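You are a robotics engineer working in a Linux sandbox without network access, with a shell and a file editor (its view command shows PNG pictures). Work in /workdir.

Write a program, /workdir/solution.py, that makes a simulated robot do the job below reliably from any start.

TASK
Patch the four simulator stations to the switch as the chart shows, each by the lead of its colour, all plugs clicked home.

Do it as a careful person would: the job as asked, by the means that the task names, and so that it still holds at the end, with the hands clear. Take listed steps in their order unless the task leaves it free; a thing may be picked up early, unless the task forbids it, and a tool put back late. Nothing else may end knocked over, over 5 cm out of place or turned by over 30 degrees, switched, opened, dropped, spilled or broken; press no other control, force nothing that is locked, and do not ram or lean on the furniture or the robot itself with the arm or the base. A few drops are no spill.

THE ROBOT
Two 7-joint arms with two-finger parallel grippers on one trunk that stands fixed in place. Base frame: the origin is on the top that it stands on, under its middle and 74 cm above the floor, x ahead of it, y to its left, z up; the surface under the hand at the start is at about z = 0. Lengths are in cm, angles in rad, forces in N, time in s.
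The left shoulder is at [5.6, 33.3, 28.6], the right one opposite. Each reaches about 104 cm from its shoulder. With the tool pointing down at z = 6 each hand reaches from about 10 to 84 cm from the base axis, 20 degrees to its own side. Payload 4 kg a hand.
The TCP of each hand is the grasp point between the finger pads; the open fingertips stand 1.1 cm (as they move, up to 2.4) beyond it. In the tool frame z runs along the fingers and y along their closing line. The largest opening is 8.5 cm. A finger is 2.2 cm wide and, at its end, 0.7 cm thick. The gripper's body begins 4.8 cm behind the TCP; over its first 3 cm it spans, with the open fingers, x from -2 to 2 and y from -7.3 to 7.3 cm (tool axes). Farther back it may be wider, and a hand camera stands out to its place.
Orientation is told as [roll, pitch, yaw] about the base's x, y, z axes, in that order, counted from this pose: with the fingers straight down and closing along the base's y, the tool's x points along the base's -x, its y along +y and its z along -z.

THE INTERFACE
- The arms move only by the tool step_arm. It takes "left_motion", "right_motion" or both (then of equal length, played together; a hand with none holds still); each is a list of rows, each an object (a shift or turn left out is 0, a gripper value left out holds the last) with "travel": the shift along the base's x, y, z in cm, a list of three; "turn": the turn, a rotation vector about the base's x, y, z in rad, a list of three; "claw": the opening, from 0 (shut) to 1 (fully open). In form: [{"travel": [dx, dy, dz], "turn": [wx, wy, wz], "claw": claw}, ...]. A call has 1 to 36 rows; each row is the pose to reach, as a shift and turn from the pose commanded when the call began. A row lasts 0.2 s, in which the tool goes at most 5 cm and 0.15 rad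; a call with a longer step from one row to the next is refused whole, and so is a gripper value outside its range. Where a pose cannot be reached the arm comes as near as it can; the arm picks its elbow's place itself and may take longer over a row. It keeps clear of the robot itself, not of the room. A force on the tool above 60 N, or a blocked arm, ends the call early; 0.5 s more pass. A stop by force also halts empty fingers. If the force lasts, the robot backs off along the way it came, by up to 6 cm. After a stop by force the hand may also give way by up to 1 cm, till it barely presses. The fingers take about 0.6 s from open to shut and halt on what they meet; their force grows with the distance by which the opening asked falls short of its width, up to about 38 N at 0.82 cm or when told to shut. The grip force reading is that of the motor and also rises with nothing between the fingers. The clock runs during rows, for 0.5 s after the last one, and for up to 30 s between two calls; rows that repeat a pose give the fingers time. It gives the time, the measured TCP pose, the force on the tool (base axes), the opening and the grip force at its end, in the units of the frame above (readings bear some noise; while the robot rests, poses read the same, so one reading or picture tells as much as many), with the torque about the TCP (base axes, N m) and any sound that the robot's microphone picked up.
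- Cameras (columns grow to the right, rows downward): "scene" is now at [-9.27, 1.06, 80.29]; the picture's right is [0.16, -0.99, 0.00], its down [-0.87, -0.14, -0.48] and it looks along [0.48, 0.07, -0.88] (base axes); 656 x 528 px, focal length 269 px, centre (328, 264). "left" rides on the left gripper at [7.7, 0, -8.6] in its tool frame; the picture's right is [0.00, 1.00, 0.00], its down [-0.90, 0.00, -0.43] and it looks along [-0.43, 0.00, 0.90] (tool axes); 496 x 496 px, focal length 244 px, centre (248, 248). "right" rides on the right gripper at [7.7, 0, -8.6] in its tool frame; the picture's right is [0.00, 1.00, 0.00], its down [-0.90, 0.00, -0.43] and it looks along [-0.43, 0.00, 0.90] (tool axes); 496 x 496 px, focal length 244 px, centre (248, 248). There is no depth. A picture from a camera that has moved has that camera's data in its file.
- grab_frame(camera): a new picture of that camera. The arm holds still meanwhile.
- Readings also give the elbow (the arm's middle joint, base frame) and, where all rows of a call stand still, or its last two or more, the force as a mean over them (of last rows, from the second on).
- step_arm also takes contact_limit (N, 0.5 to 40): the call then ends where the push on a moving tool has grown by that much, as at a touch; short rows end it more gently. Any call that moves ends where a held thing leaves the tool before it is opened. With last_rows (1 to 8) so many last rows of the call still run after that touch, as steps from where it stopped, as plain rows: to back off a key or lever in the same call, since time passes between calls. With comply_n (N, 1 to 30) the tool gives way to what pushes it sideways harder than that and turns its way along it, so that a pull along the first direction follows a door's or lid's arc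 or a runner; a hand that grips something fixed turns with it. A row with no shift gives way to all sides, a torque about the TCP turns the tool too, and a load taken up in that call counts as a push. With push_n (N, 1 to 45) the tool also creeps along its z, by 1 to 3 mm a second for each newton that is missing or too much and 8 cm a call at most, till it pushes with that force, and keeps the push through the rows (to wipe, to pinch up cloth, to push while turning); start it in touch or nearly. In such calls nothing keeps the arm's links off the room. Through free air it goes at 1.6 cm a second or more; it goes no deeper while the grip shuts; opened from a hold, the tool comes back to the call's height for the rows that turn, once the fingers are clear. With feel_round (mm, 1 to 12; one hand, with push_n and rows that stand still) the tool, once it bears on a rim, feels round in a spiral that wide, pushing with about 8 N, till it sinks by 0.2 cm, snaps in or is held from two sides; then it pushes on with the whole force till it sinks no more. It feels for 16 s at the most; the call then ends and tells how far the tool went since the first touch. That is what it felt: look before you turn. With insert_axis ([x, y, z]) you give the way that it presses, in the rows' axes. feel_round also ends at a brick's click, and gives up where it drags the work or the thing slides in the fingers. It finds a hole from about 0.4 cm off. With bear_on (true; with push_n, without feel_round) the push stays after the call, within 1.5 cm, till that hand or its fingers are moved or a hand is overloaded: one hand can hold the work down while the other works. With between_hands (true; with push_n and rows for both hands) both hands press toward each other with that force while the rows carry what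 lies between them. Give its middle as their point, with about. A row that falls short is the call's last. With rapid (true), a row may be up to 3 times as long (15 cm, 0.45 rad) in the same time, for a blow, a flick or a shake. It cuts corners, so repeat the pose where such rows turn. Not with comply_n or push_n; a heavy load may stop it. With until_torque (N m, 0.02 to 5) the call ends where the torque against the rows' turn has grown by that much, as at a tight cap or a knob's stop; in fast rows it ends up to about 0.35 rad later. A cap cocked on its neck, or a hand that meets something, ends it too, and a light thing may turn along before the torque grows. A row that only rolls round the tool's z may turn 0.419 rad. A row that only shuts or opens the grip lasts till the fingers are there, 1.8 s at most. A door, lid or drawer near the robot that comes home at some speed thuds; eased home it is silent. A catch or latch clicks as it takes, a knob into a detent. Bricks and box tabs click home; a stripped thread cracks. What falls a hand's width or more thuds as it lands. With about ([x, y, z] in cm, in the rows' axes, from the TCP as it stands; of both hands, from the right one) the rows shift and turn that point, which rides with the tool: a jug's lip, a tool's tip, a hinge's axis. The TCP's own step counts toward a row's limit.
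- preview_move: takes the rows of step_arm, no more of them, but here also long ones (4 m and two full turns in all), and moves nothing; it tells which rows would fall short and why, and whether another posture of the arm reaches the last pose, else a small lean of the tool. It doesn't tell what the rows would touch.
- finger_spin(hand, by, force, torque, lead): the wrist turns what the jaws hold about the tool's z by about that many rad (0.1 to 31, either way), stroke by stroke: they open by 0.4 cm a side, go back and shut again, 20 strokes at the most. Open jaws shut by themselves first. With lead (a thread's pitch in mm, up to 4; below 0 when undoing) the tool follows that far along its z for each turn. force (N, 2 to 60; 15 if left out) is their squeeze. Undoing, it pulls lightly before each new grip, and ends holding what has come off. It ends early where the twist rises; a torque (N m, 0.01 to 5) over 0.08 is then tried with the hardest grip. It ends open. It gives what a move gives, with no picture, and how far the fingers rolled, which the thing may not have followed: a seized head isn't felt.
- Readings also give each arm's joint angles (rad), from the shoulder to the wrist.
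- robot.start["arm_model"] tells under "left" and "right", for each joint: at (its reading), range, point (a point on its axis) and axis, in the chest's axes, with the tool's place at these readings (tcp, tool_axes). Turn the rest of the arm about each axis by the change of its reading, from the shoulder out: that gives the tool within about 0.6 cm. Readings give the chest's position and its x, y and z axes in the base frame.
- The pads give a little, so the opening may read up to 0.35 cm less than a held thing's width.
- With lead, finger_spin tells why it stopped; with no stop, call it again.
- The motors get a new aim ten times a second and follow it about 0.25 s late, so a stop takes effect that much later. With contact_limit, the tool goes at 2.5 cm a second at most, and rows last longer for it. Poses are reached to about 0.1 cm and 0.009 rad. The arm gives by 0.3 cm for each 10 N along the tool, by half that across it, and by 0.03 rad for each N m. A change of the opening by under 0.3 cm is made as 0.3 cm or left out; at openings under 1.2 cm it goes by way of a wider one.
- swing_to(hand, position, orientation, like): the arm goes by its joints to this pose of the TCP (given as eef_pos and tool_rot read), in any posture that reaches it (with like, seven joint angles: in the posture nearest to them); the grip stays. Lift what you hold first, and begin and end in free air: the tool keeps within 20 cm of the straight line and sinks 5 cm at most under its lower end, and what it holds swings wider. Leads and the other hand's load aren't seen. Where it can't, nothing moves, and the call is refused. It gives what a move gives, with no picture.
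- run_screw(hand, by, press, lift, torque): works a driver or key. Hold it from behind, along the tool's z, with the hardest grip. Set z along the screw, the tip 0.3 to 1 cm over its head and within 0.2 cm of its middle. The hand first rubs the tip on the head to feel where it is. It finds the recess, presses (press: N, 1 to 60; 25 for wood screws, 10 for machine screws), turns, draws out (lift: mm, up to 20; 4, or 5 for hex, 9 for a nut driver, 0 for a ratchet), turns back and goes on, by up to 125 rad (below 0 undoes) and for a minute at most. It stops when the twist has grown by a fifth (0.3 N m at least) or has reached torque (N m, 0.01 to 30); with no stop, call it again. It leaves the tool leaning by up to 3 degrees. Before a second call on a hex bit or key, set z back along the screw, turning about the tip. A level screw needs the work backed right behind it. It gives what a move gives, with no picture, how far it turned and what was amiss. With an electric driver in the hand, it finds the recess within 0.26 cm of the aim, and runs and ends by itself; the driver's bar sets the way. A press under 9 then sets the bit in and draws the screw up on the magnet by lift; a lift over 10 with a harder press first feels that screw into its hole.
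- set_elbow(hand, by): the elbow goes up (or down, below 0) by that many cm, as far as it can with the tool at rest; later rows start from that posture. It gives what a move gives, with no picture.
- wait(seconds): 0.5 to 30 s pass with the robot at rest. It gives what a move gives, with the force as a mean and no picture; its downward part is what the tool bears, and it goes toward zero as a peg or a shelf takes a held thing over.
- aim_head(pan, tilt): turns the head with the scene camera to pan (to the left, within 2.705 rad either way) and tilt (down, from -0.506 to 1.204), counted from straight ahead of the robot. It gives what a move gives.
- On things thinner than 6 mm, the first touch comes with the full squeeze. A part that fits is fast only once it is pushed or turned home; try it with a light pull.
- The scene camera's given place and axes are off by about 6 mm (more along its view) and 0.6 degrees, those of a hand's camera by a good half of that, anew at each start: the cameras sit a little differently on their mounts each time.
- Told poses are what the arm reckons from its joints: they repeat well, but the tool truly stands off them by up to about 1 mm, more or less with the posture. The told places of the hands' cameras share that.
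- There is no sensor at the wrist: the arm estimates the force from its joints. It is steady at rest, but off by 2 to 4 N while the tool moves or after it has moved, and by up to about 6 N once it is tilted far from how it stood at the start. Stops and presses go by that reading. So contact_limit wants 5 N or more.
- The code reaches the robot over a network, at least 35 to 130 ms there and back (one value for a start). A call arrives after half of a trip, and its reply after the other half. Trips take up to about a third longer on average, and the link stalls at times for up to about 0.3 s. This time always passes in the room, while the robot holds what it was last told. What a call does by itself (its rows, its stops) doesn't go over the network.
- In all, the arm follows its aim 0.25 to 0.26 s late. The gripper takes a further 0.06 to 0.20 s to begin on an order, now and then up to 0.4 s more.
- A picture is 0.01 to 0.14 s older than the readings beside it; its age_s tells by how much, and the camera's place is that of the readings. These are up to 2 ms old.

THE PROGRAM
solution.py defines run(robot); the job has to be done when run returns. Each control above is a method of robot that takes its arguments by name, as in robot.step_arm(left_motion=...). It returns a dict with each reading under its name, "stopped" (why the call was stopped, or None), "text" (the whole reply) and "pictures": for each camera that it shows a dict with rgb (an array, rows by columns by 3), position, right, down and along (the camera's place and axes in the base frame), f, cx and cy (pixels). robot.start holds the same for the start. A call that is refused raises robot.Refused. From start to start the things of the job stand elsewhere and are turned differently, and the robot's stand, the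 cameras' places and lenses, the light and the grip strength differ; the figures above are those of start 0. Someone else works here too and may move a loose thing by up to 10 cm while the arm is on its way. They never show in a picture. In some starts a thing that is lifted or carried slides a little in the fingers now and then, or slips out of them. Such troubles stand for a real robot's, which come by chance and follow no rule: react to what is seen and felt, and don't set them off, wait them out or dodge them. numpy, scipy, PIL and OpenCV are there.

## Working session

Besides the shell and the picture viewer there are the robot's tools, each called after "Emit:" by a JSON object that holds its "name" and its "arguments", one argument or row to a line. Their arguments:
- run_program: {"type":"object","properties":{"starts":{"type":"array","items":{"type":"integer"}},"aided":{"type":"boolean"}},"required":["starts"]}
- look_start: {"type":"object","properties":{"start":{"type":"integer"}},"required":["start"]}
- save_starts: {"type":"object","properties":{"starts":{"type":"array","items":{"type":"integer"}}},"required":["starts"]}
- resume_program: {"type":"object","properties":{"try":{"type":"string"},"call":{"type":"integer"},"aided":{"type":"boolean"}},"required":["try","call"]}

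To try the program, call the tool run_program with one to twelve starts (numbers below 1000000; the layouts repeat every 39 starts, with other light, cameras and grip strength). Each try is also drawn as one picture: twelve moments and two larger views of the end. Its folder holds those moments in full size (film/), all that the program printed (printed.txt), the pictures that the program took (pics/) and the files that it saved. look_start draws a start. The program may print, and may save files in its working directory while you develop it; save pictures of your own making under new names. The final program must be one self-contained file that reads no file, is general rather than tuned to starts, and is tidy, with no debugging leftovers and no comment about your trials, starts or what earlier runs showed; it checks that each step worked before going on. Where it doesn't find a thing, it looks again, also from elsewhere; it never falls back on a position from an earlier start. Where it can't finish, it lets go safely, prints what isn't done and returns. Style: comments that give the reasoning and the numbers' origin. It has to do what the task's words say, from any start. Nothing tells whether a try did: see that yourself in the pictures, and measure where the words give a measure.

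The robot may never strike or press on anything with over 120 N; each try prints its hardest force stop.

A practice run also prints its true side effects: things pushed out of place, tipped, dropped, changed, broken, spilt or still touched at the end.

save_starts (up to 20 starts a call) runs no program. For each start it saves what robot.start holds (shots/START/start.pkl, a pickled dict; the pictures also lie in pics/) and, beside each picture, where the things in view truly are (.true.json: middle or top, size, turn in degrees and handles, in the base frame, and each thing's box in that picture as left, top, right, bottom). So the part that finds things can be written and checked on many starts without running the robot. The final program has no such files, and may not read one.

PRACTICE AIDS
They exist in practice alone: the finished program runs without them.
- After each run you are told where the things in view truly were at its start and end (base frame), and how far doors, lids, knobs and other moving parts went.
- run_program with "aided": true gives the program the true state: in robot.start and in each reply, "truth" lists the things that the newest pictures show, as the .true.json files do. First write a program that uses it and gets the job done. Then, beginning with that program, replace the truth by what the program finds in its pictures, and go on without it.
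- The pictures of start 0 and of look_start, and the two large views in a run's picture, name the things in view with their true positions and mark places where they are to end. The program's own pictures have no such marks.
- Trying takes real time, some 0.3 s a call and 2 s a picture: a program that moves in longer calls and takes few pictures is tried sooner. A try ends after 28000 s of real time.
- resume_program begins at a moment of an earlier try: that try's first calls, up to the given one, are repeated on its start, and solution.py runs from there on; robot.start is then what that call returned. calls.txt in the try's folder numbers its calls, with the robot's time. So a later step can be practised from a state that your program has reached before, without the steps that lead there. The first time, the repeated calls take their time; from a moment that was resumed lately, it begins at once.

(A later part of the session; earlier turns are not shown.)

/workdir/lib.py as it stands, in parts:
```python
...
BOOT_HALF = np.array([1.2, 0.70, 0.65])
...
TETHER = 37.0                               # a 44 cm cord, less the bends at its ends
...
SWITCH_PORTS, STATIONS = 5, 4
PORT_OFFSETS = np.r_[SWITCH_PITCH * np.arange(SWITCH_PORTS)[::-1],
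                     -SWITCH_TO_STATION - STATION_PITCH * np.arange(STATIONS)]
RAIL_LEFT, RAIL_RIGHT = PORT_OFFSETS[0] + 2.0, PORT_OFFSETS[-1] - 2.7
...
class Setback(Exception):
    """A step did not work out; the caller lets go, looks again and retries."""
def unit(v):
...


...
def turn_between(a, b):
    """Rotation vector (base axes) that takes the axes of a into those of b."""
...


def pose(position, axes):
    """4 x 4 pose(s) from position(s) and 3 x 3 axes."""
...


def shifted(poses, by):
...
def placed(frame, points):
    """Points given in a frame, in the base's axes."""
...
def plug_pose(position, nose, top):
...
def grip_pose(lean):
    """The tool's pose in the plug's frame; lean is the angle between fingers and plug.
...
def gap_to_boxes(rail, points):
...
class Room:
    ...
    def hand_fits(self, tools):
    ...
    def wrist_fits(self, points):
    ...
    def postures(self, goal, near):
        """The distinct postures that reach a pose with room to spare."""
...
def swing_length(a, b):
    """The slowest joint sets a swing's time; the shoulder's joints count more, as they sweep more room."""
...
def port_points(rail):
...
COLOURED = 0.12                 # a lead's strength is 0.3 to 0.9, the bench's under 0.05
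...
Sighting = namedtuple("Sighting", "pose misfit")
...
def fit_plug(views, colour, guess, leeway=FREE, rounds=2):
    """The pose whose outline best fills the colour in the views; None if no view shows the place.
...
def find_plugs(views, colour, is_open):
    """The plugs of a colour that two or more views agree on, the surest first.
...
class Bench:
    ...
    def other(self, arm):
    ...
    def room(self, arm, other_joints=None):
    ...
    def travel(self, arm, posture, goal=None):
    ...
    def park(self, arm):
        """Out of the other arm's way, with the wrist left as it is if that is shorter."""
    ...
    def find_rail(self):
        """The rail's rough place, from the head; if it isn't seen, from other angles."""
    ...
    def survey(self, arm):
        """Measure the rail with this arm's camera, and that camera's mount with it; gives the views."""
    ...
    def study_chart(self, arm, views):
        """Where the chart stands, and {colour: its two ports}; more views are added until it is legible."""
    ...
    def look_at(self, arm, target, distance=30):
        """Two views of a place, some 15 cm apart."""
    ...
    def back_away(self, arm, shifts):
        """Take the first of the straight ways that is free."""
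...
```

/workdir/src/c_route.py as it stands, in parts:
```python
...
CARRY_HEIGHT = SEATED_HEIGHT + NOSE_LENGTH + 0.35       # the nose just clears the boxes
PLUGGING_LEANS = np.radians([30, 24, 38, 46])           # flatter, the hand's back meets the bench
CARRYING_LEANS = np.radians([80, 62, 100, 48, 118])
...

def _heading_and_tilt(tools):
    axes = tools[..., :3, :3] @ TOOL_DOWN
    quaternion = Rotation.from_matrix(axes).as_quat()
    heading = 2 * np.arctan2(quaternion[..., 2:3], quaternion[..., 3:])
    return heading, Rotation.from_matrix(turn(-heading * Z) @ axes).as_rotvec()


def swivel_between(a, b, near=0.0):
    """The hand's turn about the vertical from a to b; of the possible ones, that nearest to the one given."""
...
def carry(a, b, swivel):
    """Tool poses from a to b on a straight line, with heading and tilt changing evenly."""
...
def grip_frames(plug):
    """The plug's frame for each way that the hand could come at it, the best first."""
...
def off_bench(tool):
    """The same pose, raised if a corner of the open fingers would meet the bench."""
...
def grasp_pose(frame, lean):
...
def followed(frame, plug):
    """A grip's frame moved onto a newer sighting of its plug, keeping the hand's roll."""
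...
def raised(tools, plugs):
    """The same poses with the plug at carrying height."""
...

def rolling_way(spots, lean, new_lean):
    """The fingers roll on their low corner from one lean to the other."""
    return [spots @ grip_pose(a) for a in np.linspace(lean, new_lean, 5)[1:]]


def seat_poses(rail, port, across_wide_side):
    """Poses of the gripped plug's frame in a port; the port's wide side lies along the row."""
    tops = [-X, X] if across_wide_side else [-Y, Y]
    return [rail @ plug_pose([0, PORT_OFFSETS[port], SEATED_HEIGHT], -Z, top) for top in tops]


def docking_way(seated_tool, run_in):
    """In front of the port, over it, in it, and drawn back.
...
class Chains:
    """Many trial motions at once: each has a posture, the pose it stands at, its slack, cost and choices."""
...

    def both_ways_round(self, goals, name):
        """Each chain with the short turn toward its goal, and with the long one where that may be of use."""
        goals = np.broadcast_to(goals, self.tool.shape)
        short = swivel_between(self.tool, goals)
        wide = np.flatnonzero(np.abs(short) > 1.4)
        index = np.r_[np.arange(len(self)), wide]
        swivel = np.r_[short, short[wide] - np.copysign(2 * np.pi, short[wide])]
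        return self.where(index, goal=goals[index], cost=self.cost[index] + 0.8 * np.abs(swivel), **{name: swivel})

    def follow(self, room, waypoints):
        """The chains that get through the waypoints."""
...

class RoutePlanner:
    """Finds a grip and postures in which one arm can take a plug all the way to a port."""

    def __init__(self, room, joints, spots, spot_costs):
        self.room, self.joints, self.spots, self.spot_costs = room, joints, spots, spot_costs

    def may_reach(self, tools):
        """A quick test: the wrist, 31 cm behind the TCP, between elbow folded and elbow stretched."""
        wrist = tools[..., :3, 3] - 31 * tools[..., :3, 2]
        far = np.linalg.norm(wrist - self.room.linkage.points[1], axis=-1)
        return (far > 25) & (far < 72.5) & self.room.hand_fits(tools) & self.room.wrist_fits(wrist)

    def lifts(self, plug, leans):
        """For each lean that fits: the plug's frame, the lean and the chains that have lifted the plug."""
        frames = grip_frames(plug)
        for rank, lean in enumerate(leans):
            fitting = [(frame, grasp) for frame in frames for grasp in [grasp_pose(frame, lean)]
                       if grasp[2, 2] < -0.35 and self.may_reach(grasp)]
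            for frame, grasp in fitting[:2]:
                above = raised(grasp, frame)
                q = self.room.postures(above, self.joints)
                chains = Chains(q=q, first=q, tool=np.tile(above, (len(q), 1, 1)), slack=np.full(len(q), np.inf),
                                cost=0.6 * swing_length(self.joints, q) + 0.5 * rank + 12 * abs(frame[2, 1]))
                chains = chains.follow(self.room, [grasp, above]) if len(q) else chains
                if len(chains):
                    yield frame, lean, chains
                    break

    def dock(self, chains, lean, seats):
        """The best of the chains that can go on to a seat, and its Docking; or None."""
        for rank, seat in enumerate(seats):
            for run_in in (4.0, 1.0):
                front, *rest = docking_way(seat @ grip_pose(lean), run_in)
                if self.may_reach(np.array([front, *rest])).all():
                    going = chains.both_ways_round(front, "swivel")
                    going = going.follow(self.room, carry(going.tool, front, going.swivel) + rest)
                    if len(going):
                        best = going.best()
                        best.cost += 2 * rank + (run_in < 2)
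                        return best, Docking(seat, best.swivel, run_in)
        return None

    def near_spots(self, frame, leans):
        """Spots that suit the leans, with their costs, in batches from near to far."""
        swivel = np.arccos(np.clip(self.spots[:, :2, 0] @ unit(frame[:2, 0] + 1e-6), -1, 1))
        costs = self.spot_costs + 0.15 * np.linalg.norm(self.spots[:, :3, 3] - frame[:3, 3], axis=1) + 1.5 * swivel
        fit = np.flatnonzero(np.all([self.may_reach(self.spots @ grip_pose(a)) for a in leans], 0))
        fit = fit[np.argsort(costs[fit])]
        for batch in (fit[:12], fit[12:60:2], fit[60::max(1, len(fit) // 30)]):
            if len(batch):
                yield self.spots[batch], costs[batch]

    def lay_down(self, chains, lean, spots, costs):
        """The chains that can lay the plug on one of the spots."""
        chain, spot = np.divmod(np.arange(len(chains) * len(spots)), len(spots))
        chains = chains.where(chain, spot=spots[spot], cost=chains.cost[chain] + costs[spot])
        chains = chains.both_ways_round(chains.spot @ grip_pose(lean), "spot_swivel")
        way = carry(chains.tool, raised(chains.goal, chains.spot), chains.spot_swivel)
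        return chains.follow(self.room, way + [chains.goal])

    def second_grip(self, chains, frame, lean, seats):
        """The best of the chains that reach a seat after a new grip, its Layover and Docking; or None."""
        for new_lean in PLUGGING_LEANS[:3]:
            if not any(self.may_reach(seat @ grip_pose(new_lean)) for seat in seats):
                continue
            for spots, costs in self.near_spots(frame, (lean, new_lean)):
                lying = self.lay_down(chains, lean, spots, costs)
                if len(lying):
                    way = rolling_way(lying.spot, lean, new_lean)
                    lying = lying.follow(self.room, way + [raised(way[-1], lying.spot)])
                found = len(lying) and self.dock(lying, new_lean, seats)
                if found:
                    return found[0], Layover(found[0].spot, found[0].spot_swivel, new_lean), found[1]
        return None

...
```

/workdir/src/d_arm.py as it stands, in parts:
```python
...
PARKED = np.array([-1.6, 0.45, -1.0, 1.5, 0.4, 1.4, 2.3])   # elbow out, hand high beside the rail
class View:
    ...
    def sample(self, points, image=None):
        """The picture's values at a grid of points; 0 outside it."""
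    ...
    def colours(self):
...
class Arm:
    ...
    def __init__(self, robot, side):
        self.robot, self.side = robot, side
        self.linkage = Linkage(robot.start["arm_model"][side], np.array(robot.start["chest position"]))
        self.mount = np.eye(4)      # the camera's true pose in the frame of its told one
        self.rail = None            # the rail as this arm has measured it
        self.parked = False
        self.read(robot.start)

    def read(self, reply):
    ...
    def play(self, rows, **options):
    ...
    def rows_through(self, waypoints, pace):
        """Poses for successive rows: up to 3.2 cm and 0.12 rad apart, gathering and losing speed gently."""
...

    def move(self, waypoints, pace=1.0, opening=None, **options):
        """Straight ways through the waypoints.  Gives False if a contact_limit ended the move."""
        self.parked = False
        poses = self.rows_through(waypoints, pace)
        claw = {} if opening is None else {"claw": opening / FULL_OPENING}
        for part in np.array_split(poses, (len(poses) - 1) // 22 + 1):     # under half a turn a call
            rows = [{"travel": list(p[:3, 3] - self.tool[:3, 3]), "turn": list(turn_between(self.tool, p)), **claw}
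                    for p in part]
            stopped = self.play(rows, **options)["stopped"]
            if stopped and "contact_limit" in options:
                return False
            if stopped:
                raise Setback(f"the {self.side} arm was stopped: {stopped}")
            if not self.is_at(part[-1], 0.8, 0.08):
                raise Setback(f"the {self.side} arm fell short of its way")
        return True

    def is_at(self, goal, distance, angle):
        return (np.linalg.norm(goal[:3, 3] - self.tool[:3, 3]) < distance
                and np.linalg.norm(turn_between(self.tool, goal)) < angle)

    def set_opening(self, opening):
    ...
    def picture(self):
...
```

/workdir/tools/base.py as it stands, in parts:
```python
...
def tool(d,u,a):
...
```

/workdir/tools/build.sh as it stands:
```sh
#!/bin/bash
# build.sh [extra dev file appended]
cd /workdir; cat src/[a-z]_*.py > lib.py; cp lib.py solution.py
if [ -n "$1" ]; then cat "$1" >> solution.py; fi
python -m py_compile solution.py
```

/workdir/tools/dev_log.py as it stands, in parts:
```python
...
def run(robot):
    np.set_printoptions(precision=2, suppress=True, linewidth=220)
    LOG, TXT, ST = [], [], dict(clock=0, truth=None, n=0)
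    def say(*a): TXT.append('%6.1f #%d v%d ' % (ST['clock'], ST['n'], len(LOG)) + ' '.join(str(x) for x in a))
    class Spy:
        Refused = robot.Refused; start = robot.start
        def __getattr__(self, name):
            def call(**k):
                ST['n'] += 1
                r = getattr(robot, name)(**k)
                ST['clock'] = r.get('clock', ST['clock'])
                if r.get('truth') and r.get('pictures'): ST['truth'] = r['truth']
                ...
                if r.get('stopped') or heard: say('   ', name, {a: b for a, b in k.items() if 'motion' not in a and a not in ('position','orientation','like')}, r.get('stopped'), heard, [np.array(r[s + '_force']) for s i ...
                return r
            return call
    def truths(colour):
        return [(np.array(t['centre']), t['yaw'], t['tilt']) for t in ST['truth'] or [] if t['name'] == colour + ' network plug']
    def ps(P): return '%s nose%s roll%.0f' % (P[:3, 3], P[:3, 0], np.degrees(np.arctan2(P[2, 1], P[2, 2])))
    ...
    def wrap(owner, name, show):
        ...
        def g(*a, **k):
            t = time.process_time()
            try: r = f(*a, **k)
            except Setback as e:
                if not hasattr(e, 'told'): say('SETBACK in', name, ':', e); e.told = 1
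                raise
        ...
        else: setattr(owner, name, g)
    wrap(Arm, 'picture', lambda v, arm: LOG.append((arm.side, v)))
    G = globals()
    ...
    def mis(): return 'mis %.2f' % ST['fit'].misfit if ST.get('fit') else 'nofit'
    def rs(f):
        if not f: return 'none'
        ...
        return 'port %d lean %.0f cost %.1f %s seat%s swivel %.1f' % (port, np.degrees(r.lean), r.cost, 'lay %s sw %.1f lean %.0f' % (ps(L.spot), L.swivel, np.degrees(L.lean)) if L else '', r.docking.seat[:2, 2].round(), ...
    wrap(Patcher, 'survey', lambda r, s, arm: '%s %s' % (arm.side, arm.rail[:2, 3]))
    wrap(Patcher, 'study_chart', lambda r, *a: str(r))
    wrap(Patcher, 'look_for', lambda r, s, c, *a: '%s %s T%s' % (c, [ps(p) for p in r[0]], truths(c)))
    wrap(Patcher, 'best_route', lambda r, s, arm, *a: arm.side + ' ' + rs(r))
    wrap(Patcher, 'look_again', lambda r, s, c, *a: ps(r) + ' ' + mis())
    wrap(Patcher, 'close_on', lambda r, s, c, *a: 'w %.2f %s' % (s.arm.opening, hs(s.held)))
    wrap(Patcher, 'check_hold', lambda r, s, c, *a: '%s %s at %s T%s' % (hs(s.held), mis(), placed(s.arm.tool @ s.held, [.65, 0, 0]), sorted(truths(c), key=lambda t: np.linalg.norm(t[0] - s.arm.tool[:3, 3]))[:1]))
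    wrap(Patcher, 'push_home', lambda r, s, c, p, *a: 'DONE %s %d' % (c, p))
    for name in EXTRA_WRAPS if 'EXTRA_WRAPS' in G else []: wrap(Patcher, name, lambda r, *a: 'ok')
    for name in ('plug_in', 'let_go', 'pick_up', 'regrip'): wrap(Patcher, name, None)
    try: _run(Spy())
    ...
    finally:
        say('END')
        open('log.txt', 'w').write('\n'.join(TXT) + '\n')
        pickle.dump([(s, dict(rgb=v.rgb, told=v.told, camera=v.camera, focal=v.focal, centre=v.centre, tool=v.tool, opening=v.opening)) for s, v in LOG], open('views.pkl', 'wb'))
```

```bash
cd /workdir && python - <<'E'
p='/workdir/src/c_route.py'; s=open(p).read()
a=s.index("PLUGGING_LEANS ="); b=s.index("def _heading_and_tilt")
s=s[:a]+'''# Leans of the fingers from the plug's axis, the best first.  A flatter hand meets the bench
# when it takes the plug; a steeper one meets it with its camera when it plugs in.
PLUGGING_LEANS = np.radians([54, 46, 62, 38, 70, 30, 24])
CARRYING_LEANS = np.radians([80, 62, 100, 48, 118, 34])

# A route: the posture over the plug, the plug's frame and the lean of the grip, the frame's
# pose at the goal, the hand's turn about the vertical, and for a port the level run before it.
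Route = namedtuple("Route", "cost posture frame lean goal swivel run_in")


'''+s[b:]
a=s.index("def rolling_way"); b=s.index("def seat_poses")
s=s[:a]+s[b:]
a=s.index("class RoutePlanner:")
s=s[:a]+'''class RoutePlanner:
    """Finds a grip and postures in which one arm can take a plug all the way to its goal."""

    def __init__(self, room, joints):
        self.room, self.joints = room, joints

    def may_reach(self, tools):
        """A quick test: the wrist, 31 cm behind the TCP, between elbow folded and elbow stretched."""
        wrist = tools[..., :3, 3] - 31 * tools[..., :3, 2]
        far = np.linalg.norm(wrist - self.room.linkage.points[1], axis=-1)
        return (far > 25) & (far < 72.5) & self.room.hand_fits(tools) & self.room.wrist_fits(wrist)

    def lifts(self, plug, leans):
        """For each lean that fits: the plug's frame, the lean and the chains that have lifted the plug."""
        frames = grip_frames(plug)
        for rank, lean in enumerate(leans):
            fitting = [(frame, grasp) for frame in frames for grasp in [grasp_pose(frame, lean)]
                       if grasp[2, 2] < -0.35 and self.may_reach(grasp)]
            for frame, grasp in fitting[:2]:
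                above = raised(grasp, frame)
                q = self.room.postures(above, self.joints)
                chains = Chains(q=q, first=q, tool=np.tile(above, (len(q), 1, 1)), slack=np.full(len(q), np.inf),
                                cost=0.6 * swing_length(self.joints, q) + 0.3 * rank + 12 * abs(frame[2, 1]))
                chains = chains.follow(self.room, [grasp, above]) if len(q) else chains
                if len(chains):
                    yield frame, lean, chains
                    break

    def dock(self, chains, frame, lean, seats):
        """The best Route by which one of the chains goes on into a seat; or None."""
        for rank, seat in enumerate(seats):
            for run_in in (4.0, 1.0):
                front, *rest = docking_way(seat @ grip_pose(lean), run_in)
                if self.may_reach(np.array([front, *rest])).all():
                    going = chains.both_ways_round(front)
                    going = going.follow(self.room, carry(going.tool, front, going.swivel) + rest)
                    if len(going):
                        best = going.best()
                        return Route(best.cost + rank + (run_in < 2), best.first, frame, lean, seat, best.swivel, run_in)
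        return None

    def to_ports(self, plug, seats_of):
        """(Route, port) for each lean and port that work; seats_of(frame) gives {port: its seats}."""
        for frame, lean, chains in self.lifts(plug, PLUGGING_LEANS):
            for port, seats in seats_of(frame).items():
                route = self.dock(chains, frame, lean, seats)
                if route:
                    yield route, port

    def onward(self, tool, frame, lean, seats):
        """The Route into a seat for a plug that is already lifted; or None."""
        here = self.joints[None]
        return self.dock(Chains(q=here, first=here, tool=tool[None], slack=np.array([np.inf]), cost=np.zeros(1)),
                         frame, lean, seats)

    def to_spot(self, lifts, spot):
        """The Route by which one of the lifts lays the plug on a spot of the bench; or None."""
        for frame, lean, chains in lifts:
            goal = grasp_pose(spot, lean)
            if self.may_reach(goal):
                going = chains.both_ways_round(goal)
                going = going.follow(self.room, carry(going.tool, raised(goal, spot), going.swivel) + [goal])
                if len(going):
                    best = going.best()
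                    return Route(best.cost, best.first, frame, lean, spot, best.swivel, None)
        return None
'''
s=s.replace("def both_ways_round(self, goals, name):","def both_ways_round(self, goal):").replace("""        goals = np.broadcast_to(goals, self.tool.shape)
        short = swivel_between(self.tool, goals)""","""        short = swivel_between(self.tool, goal)""").replace("goal=goals[index], cost=self.cost[index] + 0.8 * np.abs(swivel), **{name: swivel})","cost=self.cost[index] + 0.8 * np.abs(swivel), swivel=swivel)")
s=s.replace('''def seat_poses(rail, port, across_wide_side):
    """Poses of the gripped plug's frame in a port; the port's wide side lies along the row."""
    tops = [-X, X] if across_wide_side else [-Y, Y]''','''def is_wide_grip(frame, plug):
    """Do fingers that close along the frame's y take the plug across its wide side?"""
    return abs(frame[:3, 1] @ plug[:3, 1]) > np.sqrt(0.5)


def seat_poses(rail, port, wide_grip):
    """Poses of the gripped plug's frame in a port; the port's wide side lies along the row."""
    tops = [-X, X] if wide_grip else [-Y, Y]''')
open(p,'w').write(s)

p='/workdir/src/d_arm.py'; s=open(p).read()
a=s.index("    def move(self"); b=s.index("    def is_at")
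s=s[:a]+'''    def rows_to(self, poses):
        return [{"travel": list(p[:3, 3] - self.tool[:3, 3]), "turn": list(turn_between(self.tool, p))} for p in poses]

    def can_follow(self, waypoints):
        """The robot's own verdict on a way."""
        try:
            return "fall short" not in self.robot.preview_move(**{self.side + "_motion": self.rows_to(waypoints)})["text"]
        except self.robot.Refused:
            return False

    def move(self, waypoints, pace=1.0, **options):
        """Straight ways through the waypoints.  Gives False if a contact_limit ended the move."""
        self.parked = False
        poses = self.rows_through(waypoints, pace)
        for part in np.array_split(poses, (len(poses) - 1) // 22 + 1):     # under half a turn a call
            stopped = self.play(self.rows_to(part), **options)["stopped"]
            misses = np.linalg.norm(part[:, :3, 3] - self.tool[:3, 3], axis=1) \\
                + 10 * np.linalg.norm(turn_between(part, self.tool), axis=1)
            self.trail += list(part[:misses.argmin() + 1])
            if stopped and "contact_limit" in options:
                return False
            if stopped:
                raise Setback(f"the {self.side} arm was stopped: {stopped}")
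            if not self.is_at(part[-1], 0.8, 0.08):
                raise Setback(f"the {self.side} arm fell short of its way")
        return True

'''+s[b:]
s=s.replace("""        self.parked = False
        self.read(robot.start)""","""        self.parked = False
        self.trail = []             # the poses that its rows have passed
        self.read(robot.start)""")
open(p,'w').write(s)
E
cat > src/i_job.py <<'E'


GRIP_OPENING = 3.0              # 8 mm of play on each side of the boot, and still between two plugs
# Leeways for fit_plug: the bench fixes a lying plug's height, roll and pitch; the fingers fix nearly all.
ON_BENCH = np.array([2.0, 2.0, 0.05, 0.02, 0.01, 1.0])
IN_HAND = np.array([0.3, 0.05, 0.03, 0.02, 0.01, 0.03])


class Patcher(Bench):
    """The job: one plug after the other from the bench into its port."""

    def __init__(self, robot):
        super().__init__(robot)
        self.patches = {}           # colour: its two ports
        self.last_seen = {}         # colour: where its loose plugs were
        self.held = None            # the held plug's frame in the tool's
        self.arm = self.arms[0]

    def open_ports(self, colour):
        return [port for port in self.patches[colour] if port not in self.filled]

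    def is_seated(self, plug):
        middles = port_points(self.rail) + BOOT_HALF[0] * Z
        return np.linalg.norm(middles - plug[:3, 3], axis=1).min() < 0.9 and plug[2, 0] < -0.85

    def look_for(self, colour):
        """The lead's loose plugs and the views that show them; first where they were, then all round."""
        targets = [placed(self.rail, place) for place in
                   ((-10, -4, 0), (-8, -20, 0), (-8, 14, 0), (3, -14, 3), (3, 6, 3), (-20, -4, 0))]
        if colour in self.last_seen:
            targets.insert(0, self.last_seen[colour])
        for target in targets:
            views = self.look_at(self.arm, target)
            plugs = [fit.pose for fit in find_plugs(views, colour, self.is_open) if not self.is_seated(fit.pose)]
            if plugs:
                plugs = [self.settled(colour, plug, views) for plug in plugs[:len(self.open_ports(colour))]]
                self.last_seen[colour] = np.mean([plug[:3, 3] for plug in plugs], 0)
                return plugs, views
        raise Setback(f"no loose {colour} plug was found")

    def settled(self, colour, plug, views):
        """A plug that is nearly flat on the bench is flat on it, on its wide or on its narrow face."""
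        roll = np.arctan2(plug[2, 1], plug[2, 2])
        if plug[2, 3] > 1.0 or abs(plug[2, 0]) > 0.2 or abs(np.sin(2 * roll)) > 0.7:
            return plug
        nose = unit(plug[:3, 0] * [1, 1, 0])
        lying = [plug_pose([*plug[:2, 3], BOOT_HALF[2]], nose, Z), plug_pose([*plug[:2, 3], BOOT_HALF[1]], nose, np.cross(nose, Z))]
        fits = [fit_plug(views, colour, guess, leeway) for guess, leeway in zip(lying, (ON_BENCH, ON_BENCH[[0, 2, 1, 3, 5, 4]]))]
        return min(filter(None, fits), key=lambda fit: fit.misfit, default=Sighting(plug, 0)).pose

    def free_spots(self, colour, plug, views):
        """Places and directions to lay a plug down in, the best first.

        A bent cord flings a released plug round, so it should trail straight behind it.
        """
        places = [placed(self.rail, [x, y, BOOT_HALF[2]]) for x in np.arange(-8, -30, -3.5)
                  for y in np.arange(RAIL_RIGHT - 2, RAIL_LEFT + 1, 3.5)]
        places = np.array([place for place in places if place[0] > 12])
        angles = np.arange(16) * np.pi / 8
        spots = plug_pose(places[:, None], np.c_[np.cos(angles), np.sin(angles), 0 * angles], Z).reshape(-1, 4, 4)
        outline = np.array([(x, y, -0.4) for x in np.arange(-3, 3.1, 0.75) for y in np.arange(-1.5, 1.6, 0.75)])
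        points = outline @ np.swapaxes(spots[:, :3, :3], 1, 2) + spots[:, None, :3, 3]
        # A cord on the bench shows at the same place in all views; one in the air doesn't.
        bare, seen = False, False
        for view in views:
            others = np.max([image for name, image in view.colours.items() if name != colour], 0) > COLOURED
            sees = view.sample(points, view.unhidden) > 0
            bare |= sees & (view.sample(points, cv2.dilate(np.uint8(others), np.ones((7, 7)))) == 0)
            seen |= sees
        pull = (spots[:, :3, 3] - (plug[:3, 3] - 10 * plug[:3, 0]))[:, :2]
        bend = np.arccos(np.clip((unit(pull) * spots[:, :2, 0]).sum(1), -1, 1))
        shift = np.linalg.norm(spots[:, :2, 3] - plug[:2, 3], axis=1)
        costs = (6.0 * (seen & ~bare).any(1) + 2.0 * (~seen).mean(1) + 5 * bend + 0.15 * shift
                 + 0.5 * np.maximum(10 - np.linalg.norm(pull, axis=1), 0))
        usable = (gap_to_boxes(self.rail, points).min(1) > 2.5) & (shift > 2.5)     # off the rail's base plate
        for port in set(self.patches[colour]) & set(self.filled):
            anchor = port_points(self.rail)[port]
            usable &= np.linalg.norm(spots[:, :3, 3] - 4 * spots[:, :3, 0] - anchor, axis=1) < TETHER - 7
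        return spots[usable][np.argsort(costs[usable])]

    def planner(self, arm):
        return RoutePlanner(self.room(arm, PARKED), arm.joints)

    def seats(self, arm, port, wide_grip):
        return seat_poses(self.rail if arm.rail is None else arm.rail, port, wide_grip)

    def routes_to_ports(self, arm, colour, plug):
        return self.planner(arm).to_ports(plug, lambda frame: {
            port: self.seats(arm, port, is_wide_grip(frame, plug)) for port in self.open_ports(colour)})

    def ranked_routes(self, colour, plugs):
        """(arm, plug, port, route), the best first.

        Changing arms takes time.  The first plug lies tidily, so it should take the switch's close port.
        """
        found = [(route.cost + 2.5 * (arm is not self.arm) + 2.0 * (port >= SWITCH_PORTS), arm, plug, port, route)
                 for arm in self.arms for plug in plugs for route, port in self.routes_to_ports(arm, colour, plug)]
        return [item[1:] for item in sorted(found, key=lambda item: item[0])]

    def route_to_spot(self, colour, plugs, views):
        """(arm, plug, None, route) that lays a plug where it can be taken to its port from."""
        for arm, plug in product((self.arm, self.other(self.arm)), plugs):
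            planner = self.planner(arm)
            lifts = list(islice(planner.lifts(plug, CARRYING_LEANS), 3))
            for spot in self.free_spots(colour, plug, views)[:60 if lifts else 0]:
                route = planner.to_spot(lifts, spot)
                if route:
                    lying = route.goal @ np.linalg.inv(route.frame) @ plug
                    onward = (found for taker in self.arms for found in self.routes_to_ports(taker, colour, lying))
                    if len(list(islice(onward, 2))) == 2:
                        return [(arm, plug, None, route)]
        raise Setback(f"neither arm can take the {colour} plug")

    def look_again(self, colour, plug, views):
        """A new picture joins the views; the plug must still be where they have it."""
        views.append(self.arm.picture())
        fit = fit_plug(views, colour, plug)
        if fit is None or fit.misfit > 0.3 or np.linalg.norm(fit.pose[:3, 3] - plug[:3, 3]) > 1.5:
            raise Setback(f"the {colour} plug is not where it was")
        return self.settled(colour, fit.pose, views)

    def close_on(self, colour, frame):
        arm = self.arm
        arm.set_opening(0.0)
        self.held, arm.trail = np.linalg.inv(arm.tool) @ frame, [arm.tool]
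        if not 2 * BOOT_HALF[2] - 0.12 < arm.opening < 2 * BOOT_HALF[1] + 0.12:
            raise Setback(f"the fingers closed to {arm.opening:.2f} cm, not on the {colour} boot alone")
        # The fingers have centred the plug and turned it parallel to them.
        nose = unit(self.held[:3, 0] * [1, 0, 1])
        self.held = plug_pose(self.held[:3, 3] * [1, 0, 1], nose, np.cross(nose, Y * np.sign(self.held[1, 1])))

    def check_hold(self, colour):
        """See the plug in the fingers, and follow it if it has slid a little."""
        arm = self.arm
        fit = arm.opening > 1.0 and fit_plug([arm.picture()], colour, arm.tool @ self.held, IN_HAND)
        if not fit or fit.misfit > 0.3:
            raise Setback(f"the {colour} plug has slipped")
        self.held = np.linalg.inv(arm.tool) @ fit.pose

    def come_over(self, route):
        """Swing over the plug; tells whether the robot agrees that the whole route is in reach."""
        grasp, goal = grasp_pose(route.frame, route.lean), grasp_pose(route.goal, route.lean)
        above = raised(grasp, route.frame)
        self.travel(self.arm, route.posture, above)
        ending = [raised(goal, route.goal), goal] if route.run_in is None else list(docking_way(goal, route.run_in))
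        return self.arm.can_follow([grasp, above] + carry(above, ending[0], route.swivel) + ending[1:])

    def pick_up(self, colour, plug, route, views):
        """Gives the grip's frame and whether the plug is held across its wide side."""
        arm = self.arm
        plug = self.look_again(colour, plug, views)
        arm.move([shifted(grasp_pose(followed(route.frame, plug), route.lean), 2.2 * Z)])
        plug = self.look_again(colour, plug, views)
        frame = followed(route.frame, plug)
        grasp = grasp_pose(frame, route.lean)
        if not arm.move([shifted(grasp, 1.5 * Z), grasp], contact_limit=10):
            raise Setback(f"the fingers met something over the {colour} plug")
        self.close_on(colour, frame)
        arm.move([raised(arm.tool, frame)])
        self.check_hold(colour)
        return frame, arm.opening > BOOT_HALF[1] + BOOT_HALF[2] - 0.015

    def lay_down(self, colour, route):
        arm = self.arm
        goal = off_bench(route.goal @ np.linalg.inv(self.held))
        arm.move(carry(arm.tool, raised(goal, route.goal), route.swivel) + [shifted(goal, 1.2 * Z)])
        arm.move([goal], contact_limit=8)
        self.held, self.last_seen[colour] = None, route.goal[:3, 3]
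        self.let_go()

    def push_home(self, colour, port, route):
        arm = self.arm
        front = docking_way(route.goal @ np.linalg.inv(self.held), route.run_in)[0]
        arm.move(carry(arm.tool, front, route.swivel))
        self.check_hold(colour)
        _, over, seated, _ = docking_way(route.goal @ np.linalg.inv(self.held), route.run_in)
        arm.move([over], pace=0.5)
        reply = arm.play([{"travel": [0, 0, 0]}] * 5, push_n=20, feel_round=4, insert_axis=[0, 0, -1])
        if "snap" not in reply["text"].split("heard")[-1] or arm.tool[2, 3] > seated[2, 3] + 0.5:
            arm.move([shifted(arm.tool, 1.8 * Z)], pace=0.3)
            raise Setback(f"the {colour} plug did not click home")
        self.filled[port], self.held = colour, None
        arm.set_opening(arm.opening + 1.0)
        arm.move([shifted(arm.tool, -4.5 * arm.tool[:3, 2])], pace=0.5)
        arm.set_opening(GRIP_OPENING)
        self.back_away(arm, [-5 * X + 8 * Z, -8 * X + 6 * Z, 8 * Z, -6 * X, 4 * Z])

    def advance(self, colour):
        """One step nearer: a plug goes into a port, or to a better place, or the other arm takes over."""
        plugs, views = self.look_for(colour)
        choices = self.ranked_routes(colour, plugs) or self.route_to_spot(colour, plugs, views)
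        for arm, plug, port, route in choices[:5]:
            if arm is not self.arm:
                self.arm = arm
                if arm.rail is None:
                    self.survey(arm)
                return
            if self.come_over(route):
                frame, wide_grip = self.pick_up(colour, plug, route, views)
                if port is None:
                    return self.lay_down(colour, route)
                for port in sorted(self.open_ports(colour), key=lambda other: other != port):
                    onward = self.planner(arm).onward(arm.tool, frame, route.lean, self.seats(arm, port, wide_grip))
                    if onward:
                        return self.push_home(colour, port, onward)
                raise Setback(f"as it is held, the {colour} plug can't reach a port")
        raise Setback(f"the robot can't follow any route for the {colour} plug")

    def let_go(self):
        """Take a held plug back the way it came, open, and rise."""
        arm = self.arm
        if self.held is not None and arm.opening > 1.0:
            start, *rest = arm.trail
            try:
                arm.move([tool for tool in rest[::-1] if tool[2, 3] > start[2, 3] + 1.2] + [shifted(start, 1.2 * Z)])
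                arm.move([start], contact_limit=8)
            except Setback as setback:
                print(setback)
        self.held = None
        arm.set_opening(GRIP_OPENING)
        if arm.tool[2, 3] < 12:
            self.back_away(arm, [8 * Z, -7 * arm.tool[:3, 2], 4 * Z, 2 * Z])

    def patch_all(self):
        self.find_rail()
        # The right arm reaches most; with the rail far to the left, the left arm begins.
        self.arm = self.arms[int(self.rail[1, 3] > 32)]
        for arm in self.arms:
            arm.set_opening(GRIP_OPENING)
        self.patches = self.study_chart(self.arm, self.survey(self.arm))
        for colour in sorted(self.patches, key=lambda name: np.ptp(PORT_OFFSETS[list(self.patches[name])])):
            for _ in range(8):
                if self.open_ports(colour):
                    try:
                        self.advance(colour)
                    except Setback as setback:
                        print(setback)
                        self.let_go()
        self.park(self.arm)


def run(robot):
    Patcher(robot).patch_all()
E
python - <<'E'
p='/workdir/tools/dev_log.py'; s=open(p).read()
s=s.replace("return [(np.array(t['centre']), t['yaw'], t['tilt']) for","return [(np.array(t['centre']), round(t['yaw']), t['tilt'], t['foot_top_z'][1]) for")
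s=s.replace("""                return r
            return call""","""                ST['text'] = r['text']; JL.append((ST['n'], name, {s: r.get(s + '_joint angles') for s in ('left', 'right')}))
                if name == 'preview_move' and 'short' in r['text']: say('PREVIEW', r['text'][:260])
                return r
            return call""").replace("LOG, TXT, ST = [], [],","LOG, TXT, JL, ST = [], [], [],")
s=s.replace("say('SETBACK in', name, ':', e)","say('SETBACK in', name, ':', e, [l for l in ST['text'].split('\\n') if 'short' in l] if 'short' in str(e) else '', mis())")
s=s.replace("LOG.append((arm.side, v))","LOG.append((arm.side, v, [t for t in ST['truth'] or [] if 'plug' in t['name']]))").replace("opening=v.opening)) for s, v in LOG]","opening=v.opening, truth=t, note=getattr(v, 'note', None))) for s, v, t in LOG]")
a=s.index("    def rs(f):"); b=s.index("    wrap(Patcher, 'survey'")
s=s[:a]+'''    def rs(F):
        if not F: return 'none'
        arm, plug, port, r = F[0]
        return '%d: %s port %s lean %.0f roll %.2f cost %.1f %s swivel %.1f' % (len(F), arm.side, port, np.degrees(r.lean), r.frame[2, 1], r.cost, ps(r.goal) if port is None else r.goal[:2, 2].round(), r.swivel)
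'''+s[b:]
s=s.replace("wrap(Patcher, 'best_route', lambda r, s, arm, *a: arm.side + ' ' + rs(r))","wrap(Patcher, 'ranked_routes', lambda r, *a: rs(r)); wrap(Patcher, 'route_to_spot', lambda r, *a: rs(r))")
s=s.replace("lambda r, s, c, *a: ps(r) + ' ' + mis())","lambda r, s, c, *a: setattr(LOG[-1][1], 'note', ('near', c, r)) or ps(r) + ' ' + mis())")
s=s.replace("wrap(Patcher, 'check_hold', lambda r, s, c, *a: '%s","wrap(Patcher, 'check_hold', lambda r, s, c, *a: setattr(LOG[-1][1], 'note', ('held', c, s.arm.tool @ s.held)) or '%s")
s=s.replace("lambda r, s, c, p, *a: 'DONE %s %d' % (c, p))","lambda r, s, c, p, R: 'DONE %s %d seat%s' % (c, p, R.goal[:2, 2].round()))")
s=s.replace("('plug_in', 'let_go', 'pick_up', 'regrip')","('advance', 'let_go', 'pick_up', 'lay_down', 'come_over')")
s=s.replace("        open('log.txt'","        pickle.dump(JL, open('joints.pkl', 'wb'))\n        open('log.txt'")
open(p,'w').write(s)
E
tools/build.sh tools/dev_log.py
```

```text
(no output)
```

Emit:
{"name": "run_program", "arguments": {
  "starts": [0,1,13,18],
  "aided": true
}}

```text
start 0: the program ran to its end; ended at 875 s after 488 calls; force stops 0; side effects: none; picture: runs/013_start0/film.png
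truly, at the start (base frame, cm): red patch lead middle [33.3, 26.4, 0.3]; red network plug middle [29.9, 13.2, 0.7], turned 175.0 degrees; red network plug middle [34.1, 12.8, 0.7], turned 175.0 degrees; yellow patch lead middle [32.8, -15.8, 0.4]; yellow network plug middle [30.2, -2.3, 0.7], turned 4.0 degrees; yellow network plug middle [34.4, -2.3, 0.7], turned 1.0 degrees; green patch lead middle [21.4, 25.9, 0.3]; green network plug middle [21.4, 12.2, 0.7], turned -171.0 degrees; green network plug middle [25.6, 12.9, 0.7], turned -171.0 degrees; purple patch lead middle [31.2, -10.3, 0.4]; purple network plug middle [26.6, 2.7, 0.7], turned 9.0 degrees; purple network plug middle [30.6, 3.3, 0.7], turned 9.0 degrees; patch chart middle [60.4, 8.4, 13.3], turned -92.0 degrees
truly, at the end (base frame, cm): red patch lead middle [40.6, 24.2, 3.7]; red network plug middle [41.7, 17.8, 6.8], turned 90.0 degrees; red network plug middle [35.1, 12.4, 0.8], turned -64.0 degrees; yellow patch lead middle [38.9, 10.3, 8.3]; yellow network plug middle [41.7, -1.8, 6.8], turned 89.0 degrees; yellow network plug middle [41.7, 24.6, 6.8], turned 90.0 degrees; green patch lead middle [39.5, 20.4, 5.0]; green network plug middle [41.7, 11.0, 6.8], turned 91.0 degrees; green network plug middle [27.4, 11.5, 0.7], turned -29.0 degrees; purple patch lead middle [41.1, 6.6, 8.7]; purple network plug middle [41.7, 21.2, 6.8], turned -91.0 degrees; purple network plug middle [37.4, 11.4, 0.7], turned -130.0 degrees; lens brush middle [29.9, -57.0, 4.8], turned -90.0 degrees; air duster can middle [23.3, -57.0, 5.0], turned -90.0 degrees; small spray bottle middle [36.6, -57.0, 5.0], turned -90.0 degrees; teal caddy middle [33.3, -72.5, 1.4], turned -90.0 degrees
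the red plug did not click home
as it is held, the red plug can't reach a port
the fingers met something over the red plug
the fingers met something over the red plug
the fingers met something over the red plug
the fingers met something over the red plug
as it is held, the green plug can't reach a port
as it is held, the green plug can't reach a port
as it is held, the green plug can't reach a port
as it is held, the green plug can't reach a port
as it is held, the green plug can't reach a port
as it is held, the green plug can't reach a port
the yellow plug did not click home
the purple plug did not click home
the purple plug did not click home
neither arm can take the purple plug
neither arm can take the purple plug
neither arm can take the purple plug
neither arm can take the purple plug
neither arm can take the purple plug

start 1: the program ran to its end; ended at 841 s after 482 calls; force stops 0; side effects: none; picture: runs/013_start1/film.png
truly, at the start (base frame, cm): red patch lead middle [30.7, 37.8, 0.4]; red network plug middle [30.1, 24.8, 0.7], turned -173.0 degrees; red network plug middle [34.0, 23.9, 0.7], turned -171.0 degrees; yellow patch lead middle [31.5, 3.0, 0.3]; yellow network plug middle [29.5, 16.6, 0.7], turned -1.0 degrees; yellow network plug middle [33.7, 16.6, 0.7], turned -1.0 degrees; green patch lead middle [26.1, 44.9, 0.3]; green network plug middle [23.7, 31.4, 0.7], turned -180.0 degrees; green network plug middle [27.8, 31.5, 0.7], turned 174.0 degrees; purple patch lead middle [31.0, -12.6, 0.3]; purple network plug middle [23.8, -1.0, 0.7], turned 23.0 degrees; purple network plug middle [27.7, 0.7, 0.7], turned 24.0 degrees; patch chart middle [59.6, 17.9, 13.3], turned -90.0 degrees; orange cloth middle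 [34.7, -30.3, 1.9], its own corners [[27.6, -24.1, 2.8], [32.4, -30.0, 0.1], [30.6, -36.3, 0.1], [41.6, -23.2, 0.1]], 27% lying open
truly, at the end (base frame, cm): red patch lead middle [38.8, 23.3, 6.1]; red network plug middle [41.7, 13.8, 6.8], turned 91.0 degrees; red network plug middle [41.7, 27.8, 6.8], turned -89.0 degrees; yellow patch lead middle [32.2, 6.9, 4.0]; yellow network plug middle [31.3, 21.5, 0.8], turned -59.0 degrees; yellow network plug middle [41.7, 8.2, 6.8], turned 90.0 degrees; green patch lead middle [33.5, 34.5, 0.5]; green network plug middle [19.7, 28.2, 0.7], turned 88.0 degrees; green network plug middle [32.1, 23.5, 0.8], turned 119.0 degrees; purple patch lead middle [43.3, 13.8, 15.8]; purple network plug middle [41.7, -3.0, 6.9], turned 90.0 degrees; purple network plug middle [41.7, 31.2, 6.8], turned 89.0 degrees; teal caddy middle [33.4, -62.5, 1.4], turned -90.0 degrees; lens brush middle [29.9, -47.0, 4.8], turned -90.0 degrees; air duster can middle [23.3, -47.0, 5.0], turned -90.0 degrees; small spray bottle middle [36.6, -47.0, 5.0], turned -90.0 degrees
the red plug did not click home
the green plug has slipped
the green plug has slipped
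the green plug has slipped
the green plug did not click home
the green plug has slipped
the green plug has slipped
the green plug has slipped
the yellow plug did not click home
the yellow plug did not click home
as it is held, the yellow plug can't reach a port
as it is held, the yellow plug can't reach a port
as it is held, the yellow plug can't reach a port
as it is held, the yellow plug can't reach a port

start 13: the program ran to its end; ended at 835 s after 503 calls; force stops 0; side effects: none; picture: runs/013_start13/film.png
truly, at the start (base frame, cm): red patch lead middle [23.9, 26.5, 0.4]; red network plug middle [21.5, 12.7, 0.7], turned 175.0 degrees; red network plug middle [25.7, 13.4, 0.7], turned 178.0 degrees; yellow patch lead middle [21.1, -12.3, 0.3]; yellow network plug middle [18.5, 1.2, 0.7], turned 2.0 degrees; yellow network plug middle [22.7, 1.4, 0.7], turned 2.0 degrees; green patch lead middle [18.7, 27.0, 0.3]; green network plug middle [10.5, 16.2, 0.7], turned 152.0 degrees; green network plug middle [14.1, 14.0, 0.7], turned 158.0 degrees; purple patch lead middle [16.1, -7.0, 0.4]; purple network plug middle [8.4, 4.3, 0.7], turned 25.0 degrees; purple network plug middle [12.2, 6.1, 0.7], turned 25.0 degrees; patch chart middle [51.4, 5.9, 13.3], turned -88.0 degrees
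truly, at the end (base frame, cm): red patch lead middle [25.4, 15.8, 1.1]; red network plug middle [22.7, 7.2, 0.9], turned 94.0 degrees; red network plug middle [24.9, 4.1, 0.9], turned 140.0 degrees; yellow patch lead middle [29.0, -4.7, 4.0]; yellow network plug middle [31.7, 3.2, 6.8], turned 90.0 degrees; yellow network plug middle [20.7, 4.2, 0.7], turned 59.0 degrees; green patch lead middle [30.4, 9.5, 6.8]; green network plug middle [31.7, -2.4, 6.8], turned -89.0 degrees; green network plug middle [31.7, 16.0, 6.8], turned 90.0 degrees; purple patch lead middle [29.3, 5.1, 7.1]; purple network plug middle [31.7, -8.0, 6.8], turned 90.0 degrees; purple network plug middle [16.2, 8.6, 0.7], turned 109.0 degrees; teal caddy middle [23.4, -67.5, 1.4], turned -90.0 degrees; swab tube middle [33.3, -52.0, 4.0], turned -90.0 degrees; small spray bottle middle [26.6, -52.0, 5.0], turned -90.0 degrees; lens brush middle [19.9, -52.0, 4.8], turned -90.0 degrees
the red plug did not click home
the red plug did not click home
the red plug did not click home
as it is held, the red plug can't reach a port
the fingers met something over the red plug
the red plug did not click home
the red plug did not click home
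the red plug did not click home
the fingers met something over the yellow plug
the fingers met something over the yellow plug
the fingers met something over the yellow plug
the fingers met something over the yellow plug
the fingers met something over the yellow plug
the fingers met something over the yellow plug
the purple plug has slipped
the purple plug has slipped
the purple plug has slipped
the purple plug did not click home
the purple plug did not click home
the purple plug did not click home

start 18: the program ran to its end; ended at 564 s after 319 calls; force stops 0; side effects: none; picture: runs/013_start18/film.png
truly, at the start (base frame, cm): red patch lead middle [23.7, 29.5, 0.4]; red network plug middle [24.6, 15.8, 0.7], turned -170.0 degrees; red network plug middle [28.7, 16.7, 0.7], turned -163.0 degrees; yellow patch lead middle [28.4, -10.9, 0.3]; yellow network plug middle [25.6, 2.5, 0.7], turned 3.0 degrees; yellow network plug middle [29.8, 2.7, 0.7], turned 3.0 degrees; green patch lead middle [17.7, 28.2, 0.3]; green network plug middle [14.4, 15.0, 0.7], turned 174.0 degrees; green network plug middle [18.6, 14.6, 0.7], turned -180.0 degrees; purple patch lead middle [10.3, -7.6, 0.3]; purple network plug middle [14.8, 5.3, 0.7], turned -28.0 degrees; purple network plug middle [18.5, 3.3, 0.7], turned -28.0 degrees; patch chart middle [56.3, 2.0, 13.3], turned -88.0 degrees
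truly, at the end (base frame, cm): red patch lead middle [33.7, 13.5, 6.5]; red network plug middle [36.7, 17.8, 6.8], turned 89.0 degrees; red network plug middle [36.7, 3.9, 6.8], turned 90.0 degrees; yellow patch lead middle [28.6, -9.5, 0.4]; yellow network plug middle [26.1, 2.8, 0.8], turned 36.0 degrees; yellow network plug middle [30.0, 3.9, 0.7], turned -4.0 degrees; green patch lead middle [32.5, 15.7, 5.3]; green network plug middle [36.7, 11.0, 6.8], turned -90.0 degrees; green network plug middle [20.4, 10.6, 0.9], turned 68.0 degrees; purple patch lead middle [35.7, 2.1, 9.6]; purple network plug middle [36.7, -13.0, 6.8], turned 90.0 degrees; purple network plug middle [36.7, 21.2, 6.8], turned -90.0 degrees; small spray bottle middle [31.6, -57.0, 5.0], turned -90.0 degrees; lens brush middle [24.9, -57.0, 4.8], turned -90.0 degrees; swab tube middle [38.3, -57.0, 4.0], turned -90.0 degrees; teal caddy middle [28.4, -72.5, 1.4], turned -90.0 degrees
the right arm was stopped: stopped (right hand): the arm was blocked (hand on something outside); the commanded pose is now the measured one
the green plug did not click home
the fingers closed to 1.92 cm, not on the green boot alone
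the right arm was stopped: stopped in row 5 (right hand): the held thing left the tool; the commanded pose is now the measured one
the right arm was stopped: stopped in row 5 (right hand): the held thing left the tool; the commanded pose is now the measured one
the green plug did not click home
the left arm was stopped: stopped (left hand): the arm was blocked (hand on something outside); the commanded pose is now the measured one
the left arm was stopped: stopped (left hand): the arm was blocked (hand on something outside); the commanded pose is now the measured one
the left arm was stopped: stopped (left hand): the arm was blocked (hand on something outside); the commanded pose is now the measured one
the left arm was stopped: stopped (left hand): the arm was blocked (hand on something outside); the commanded pose is now the measured one
the left arm was stopped: stopped (left hand): the arm was blocked (hand on something outside); the commanded pose is now the measured one
a swing was refused: it found no way there; nothing moved
the yellow plug did not click home
```

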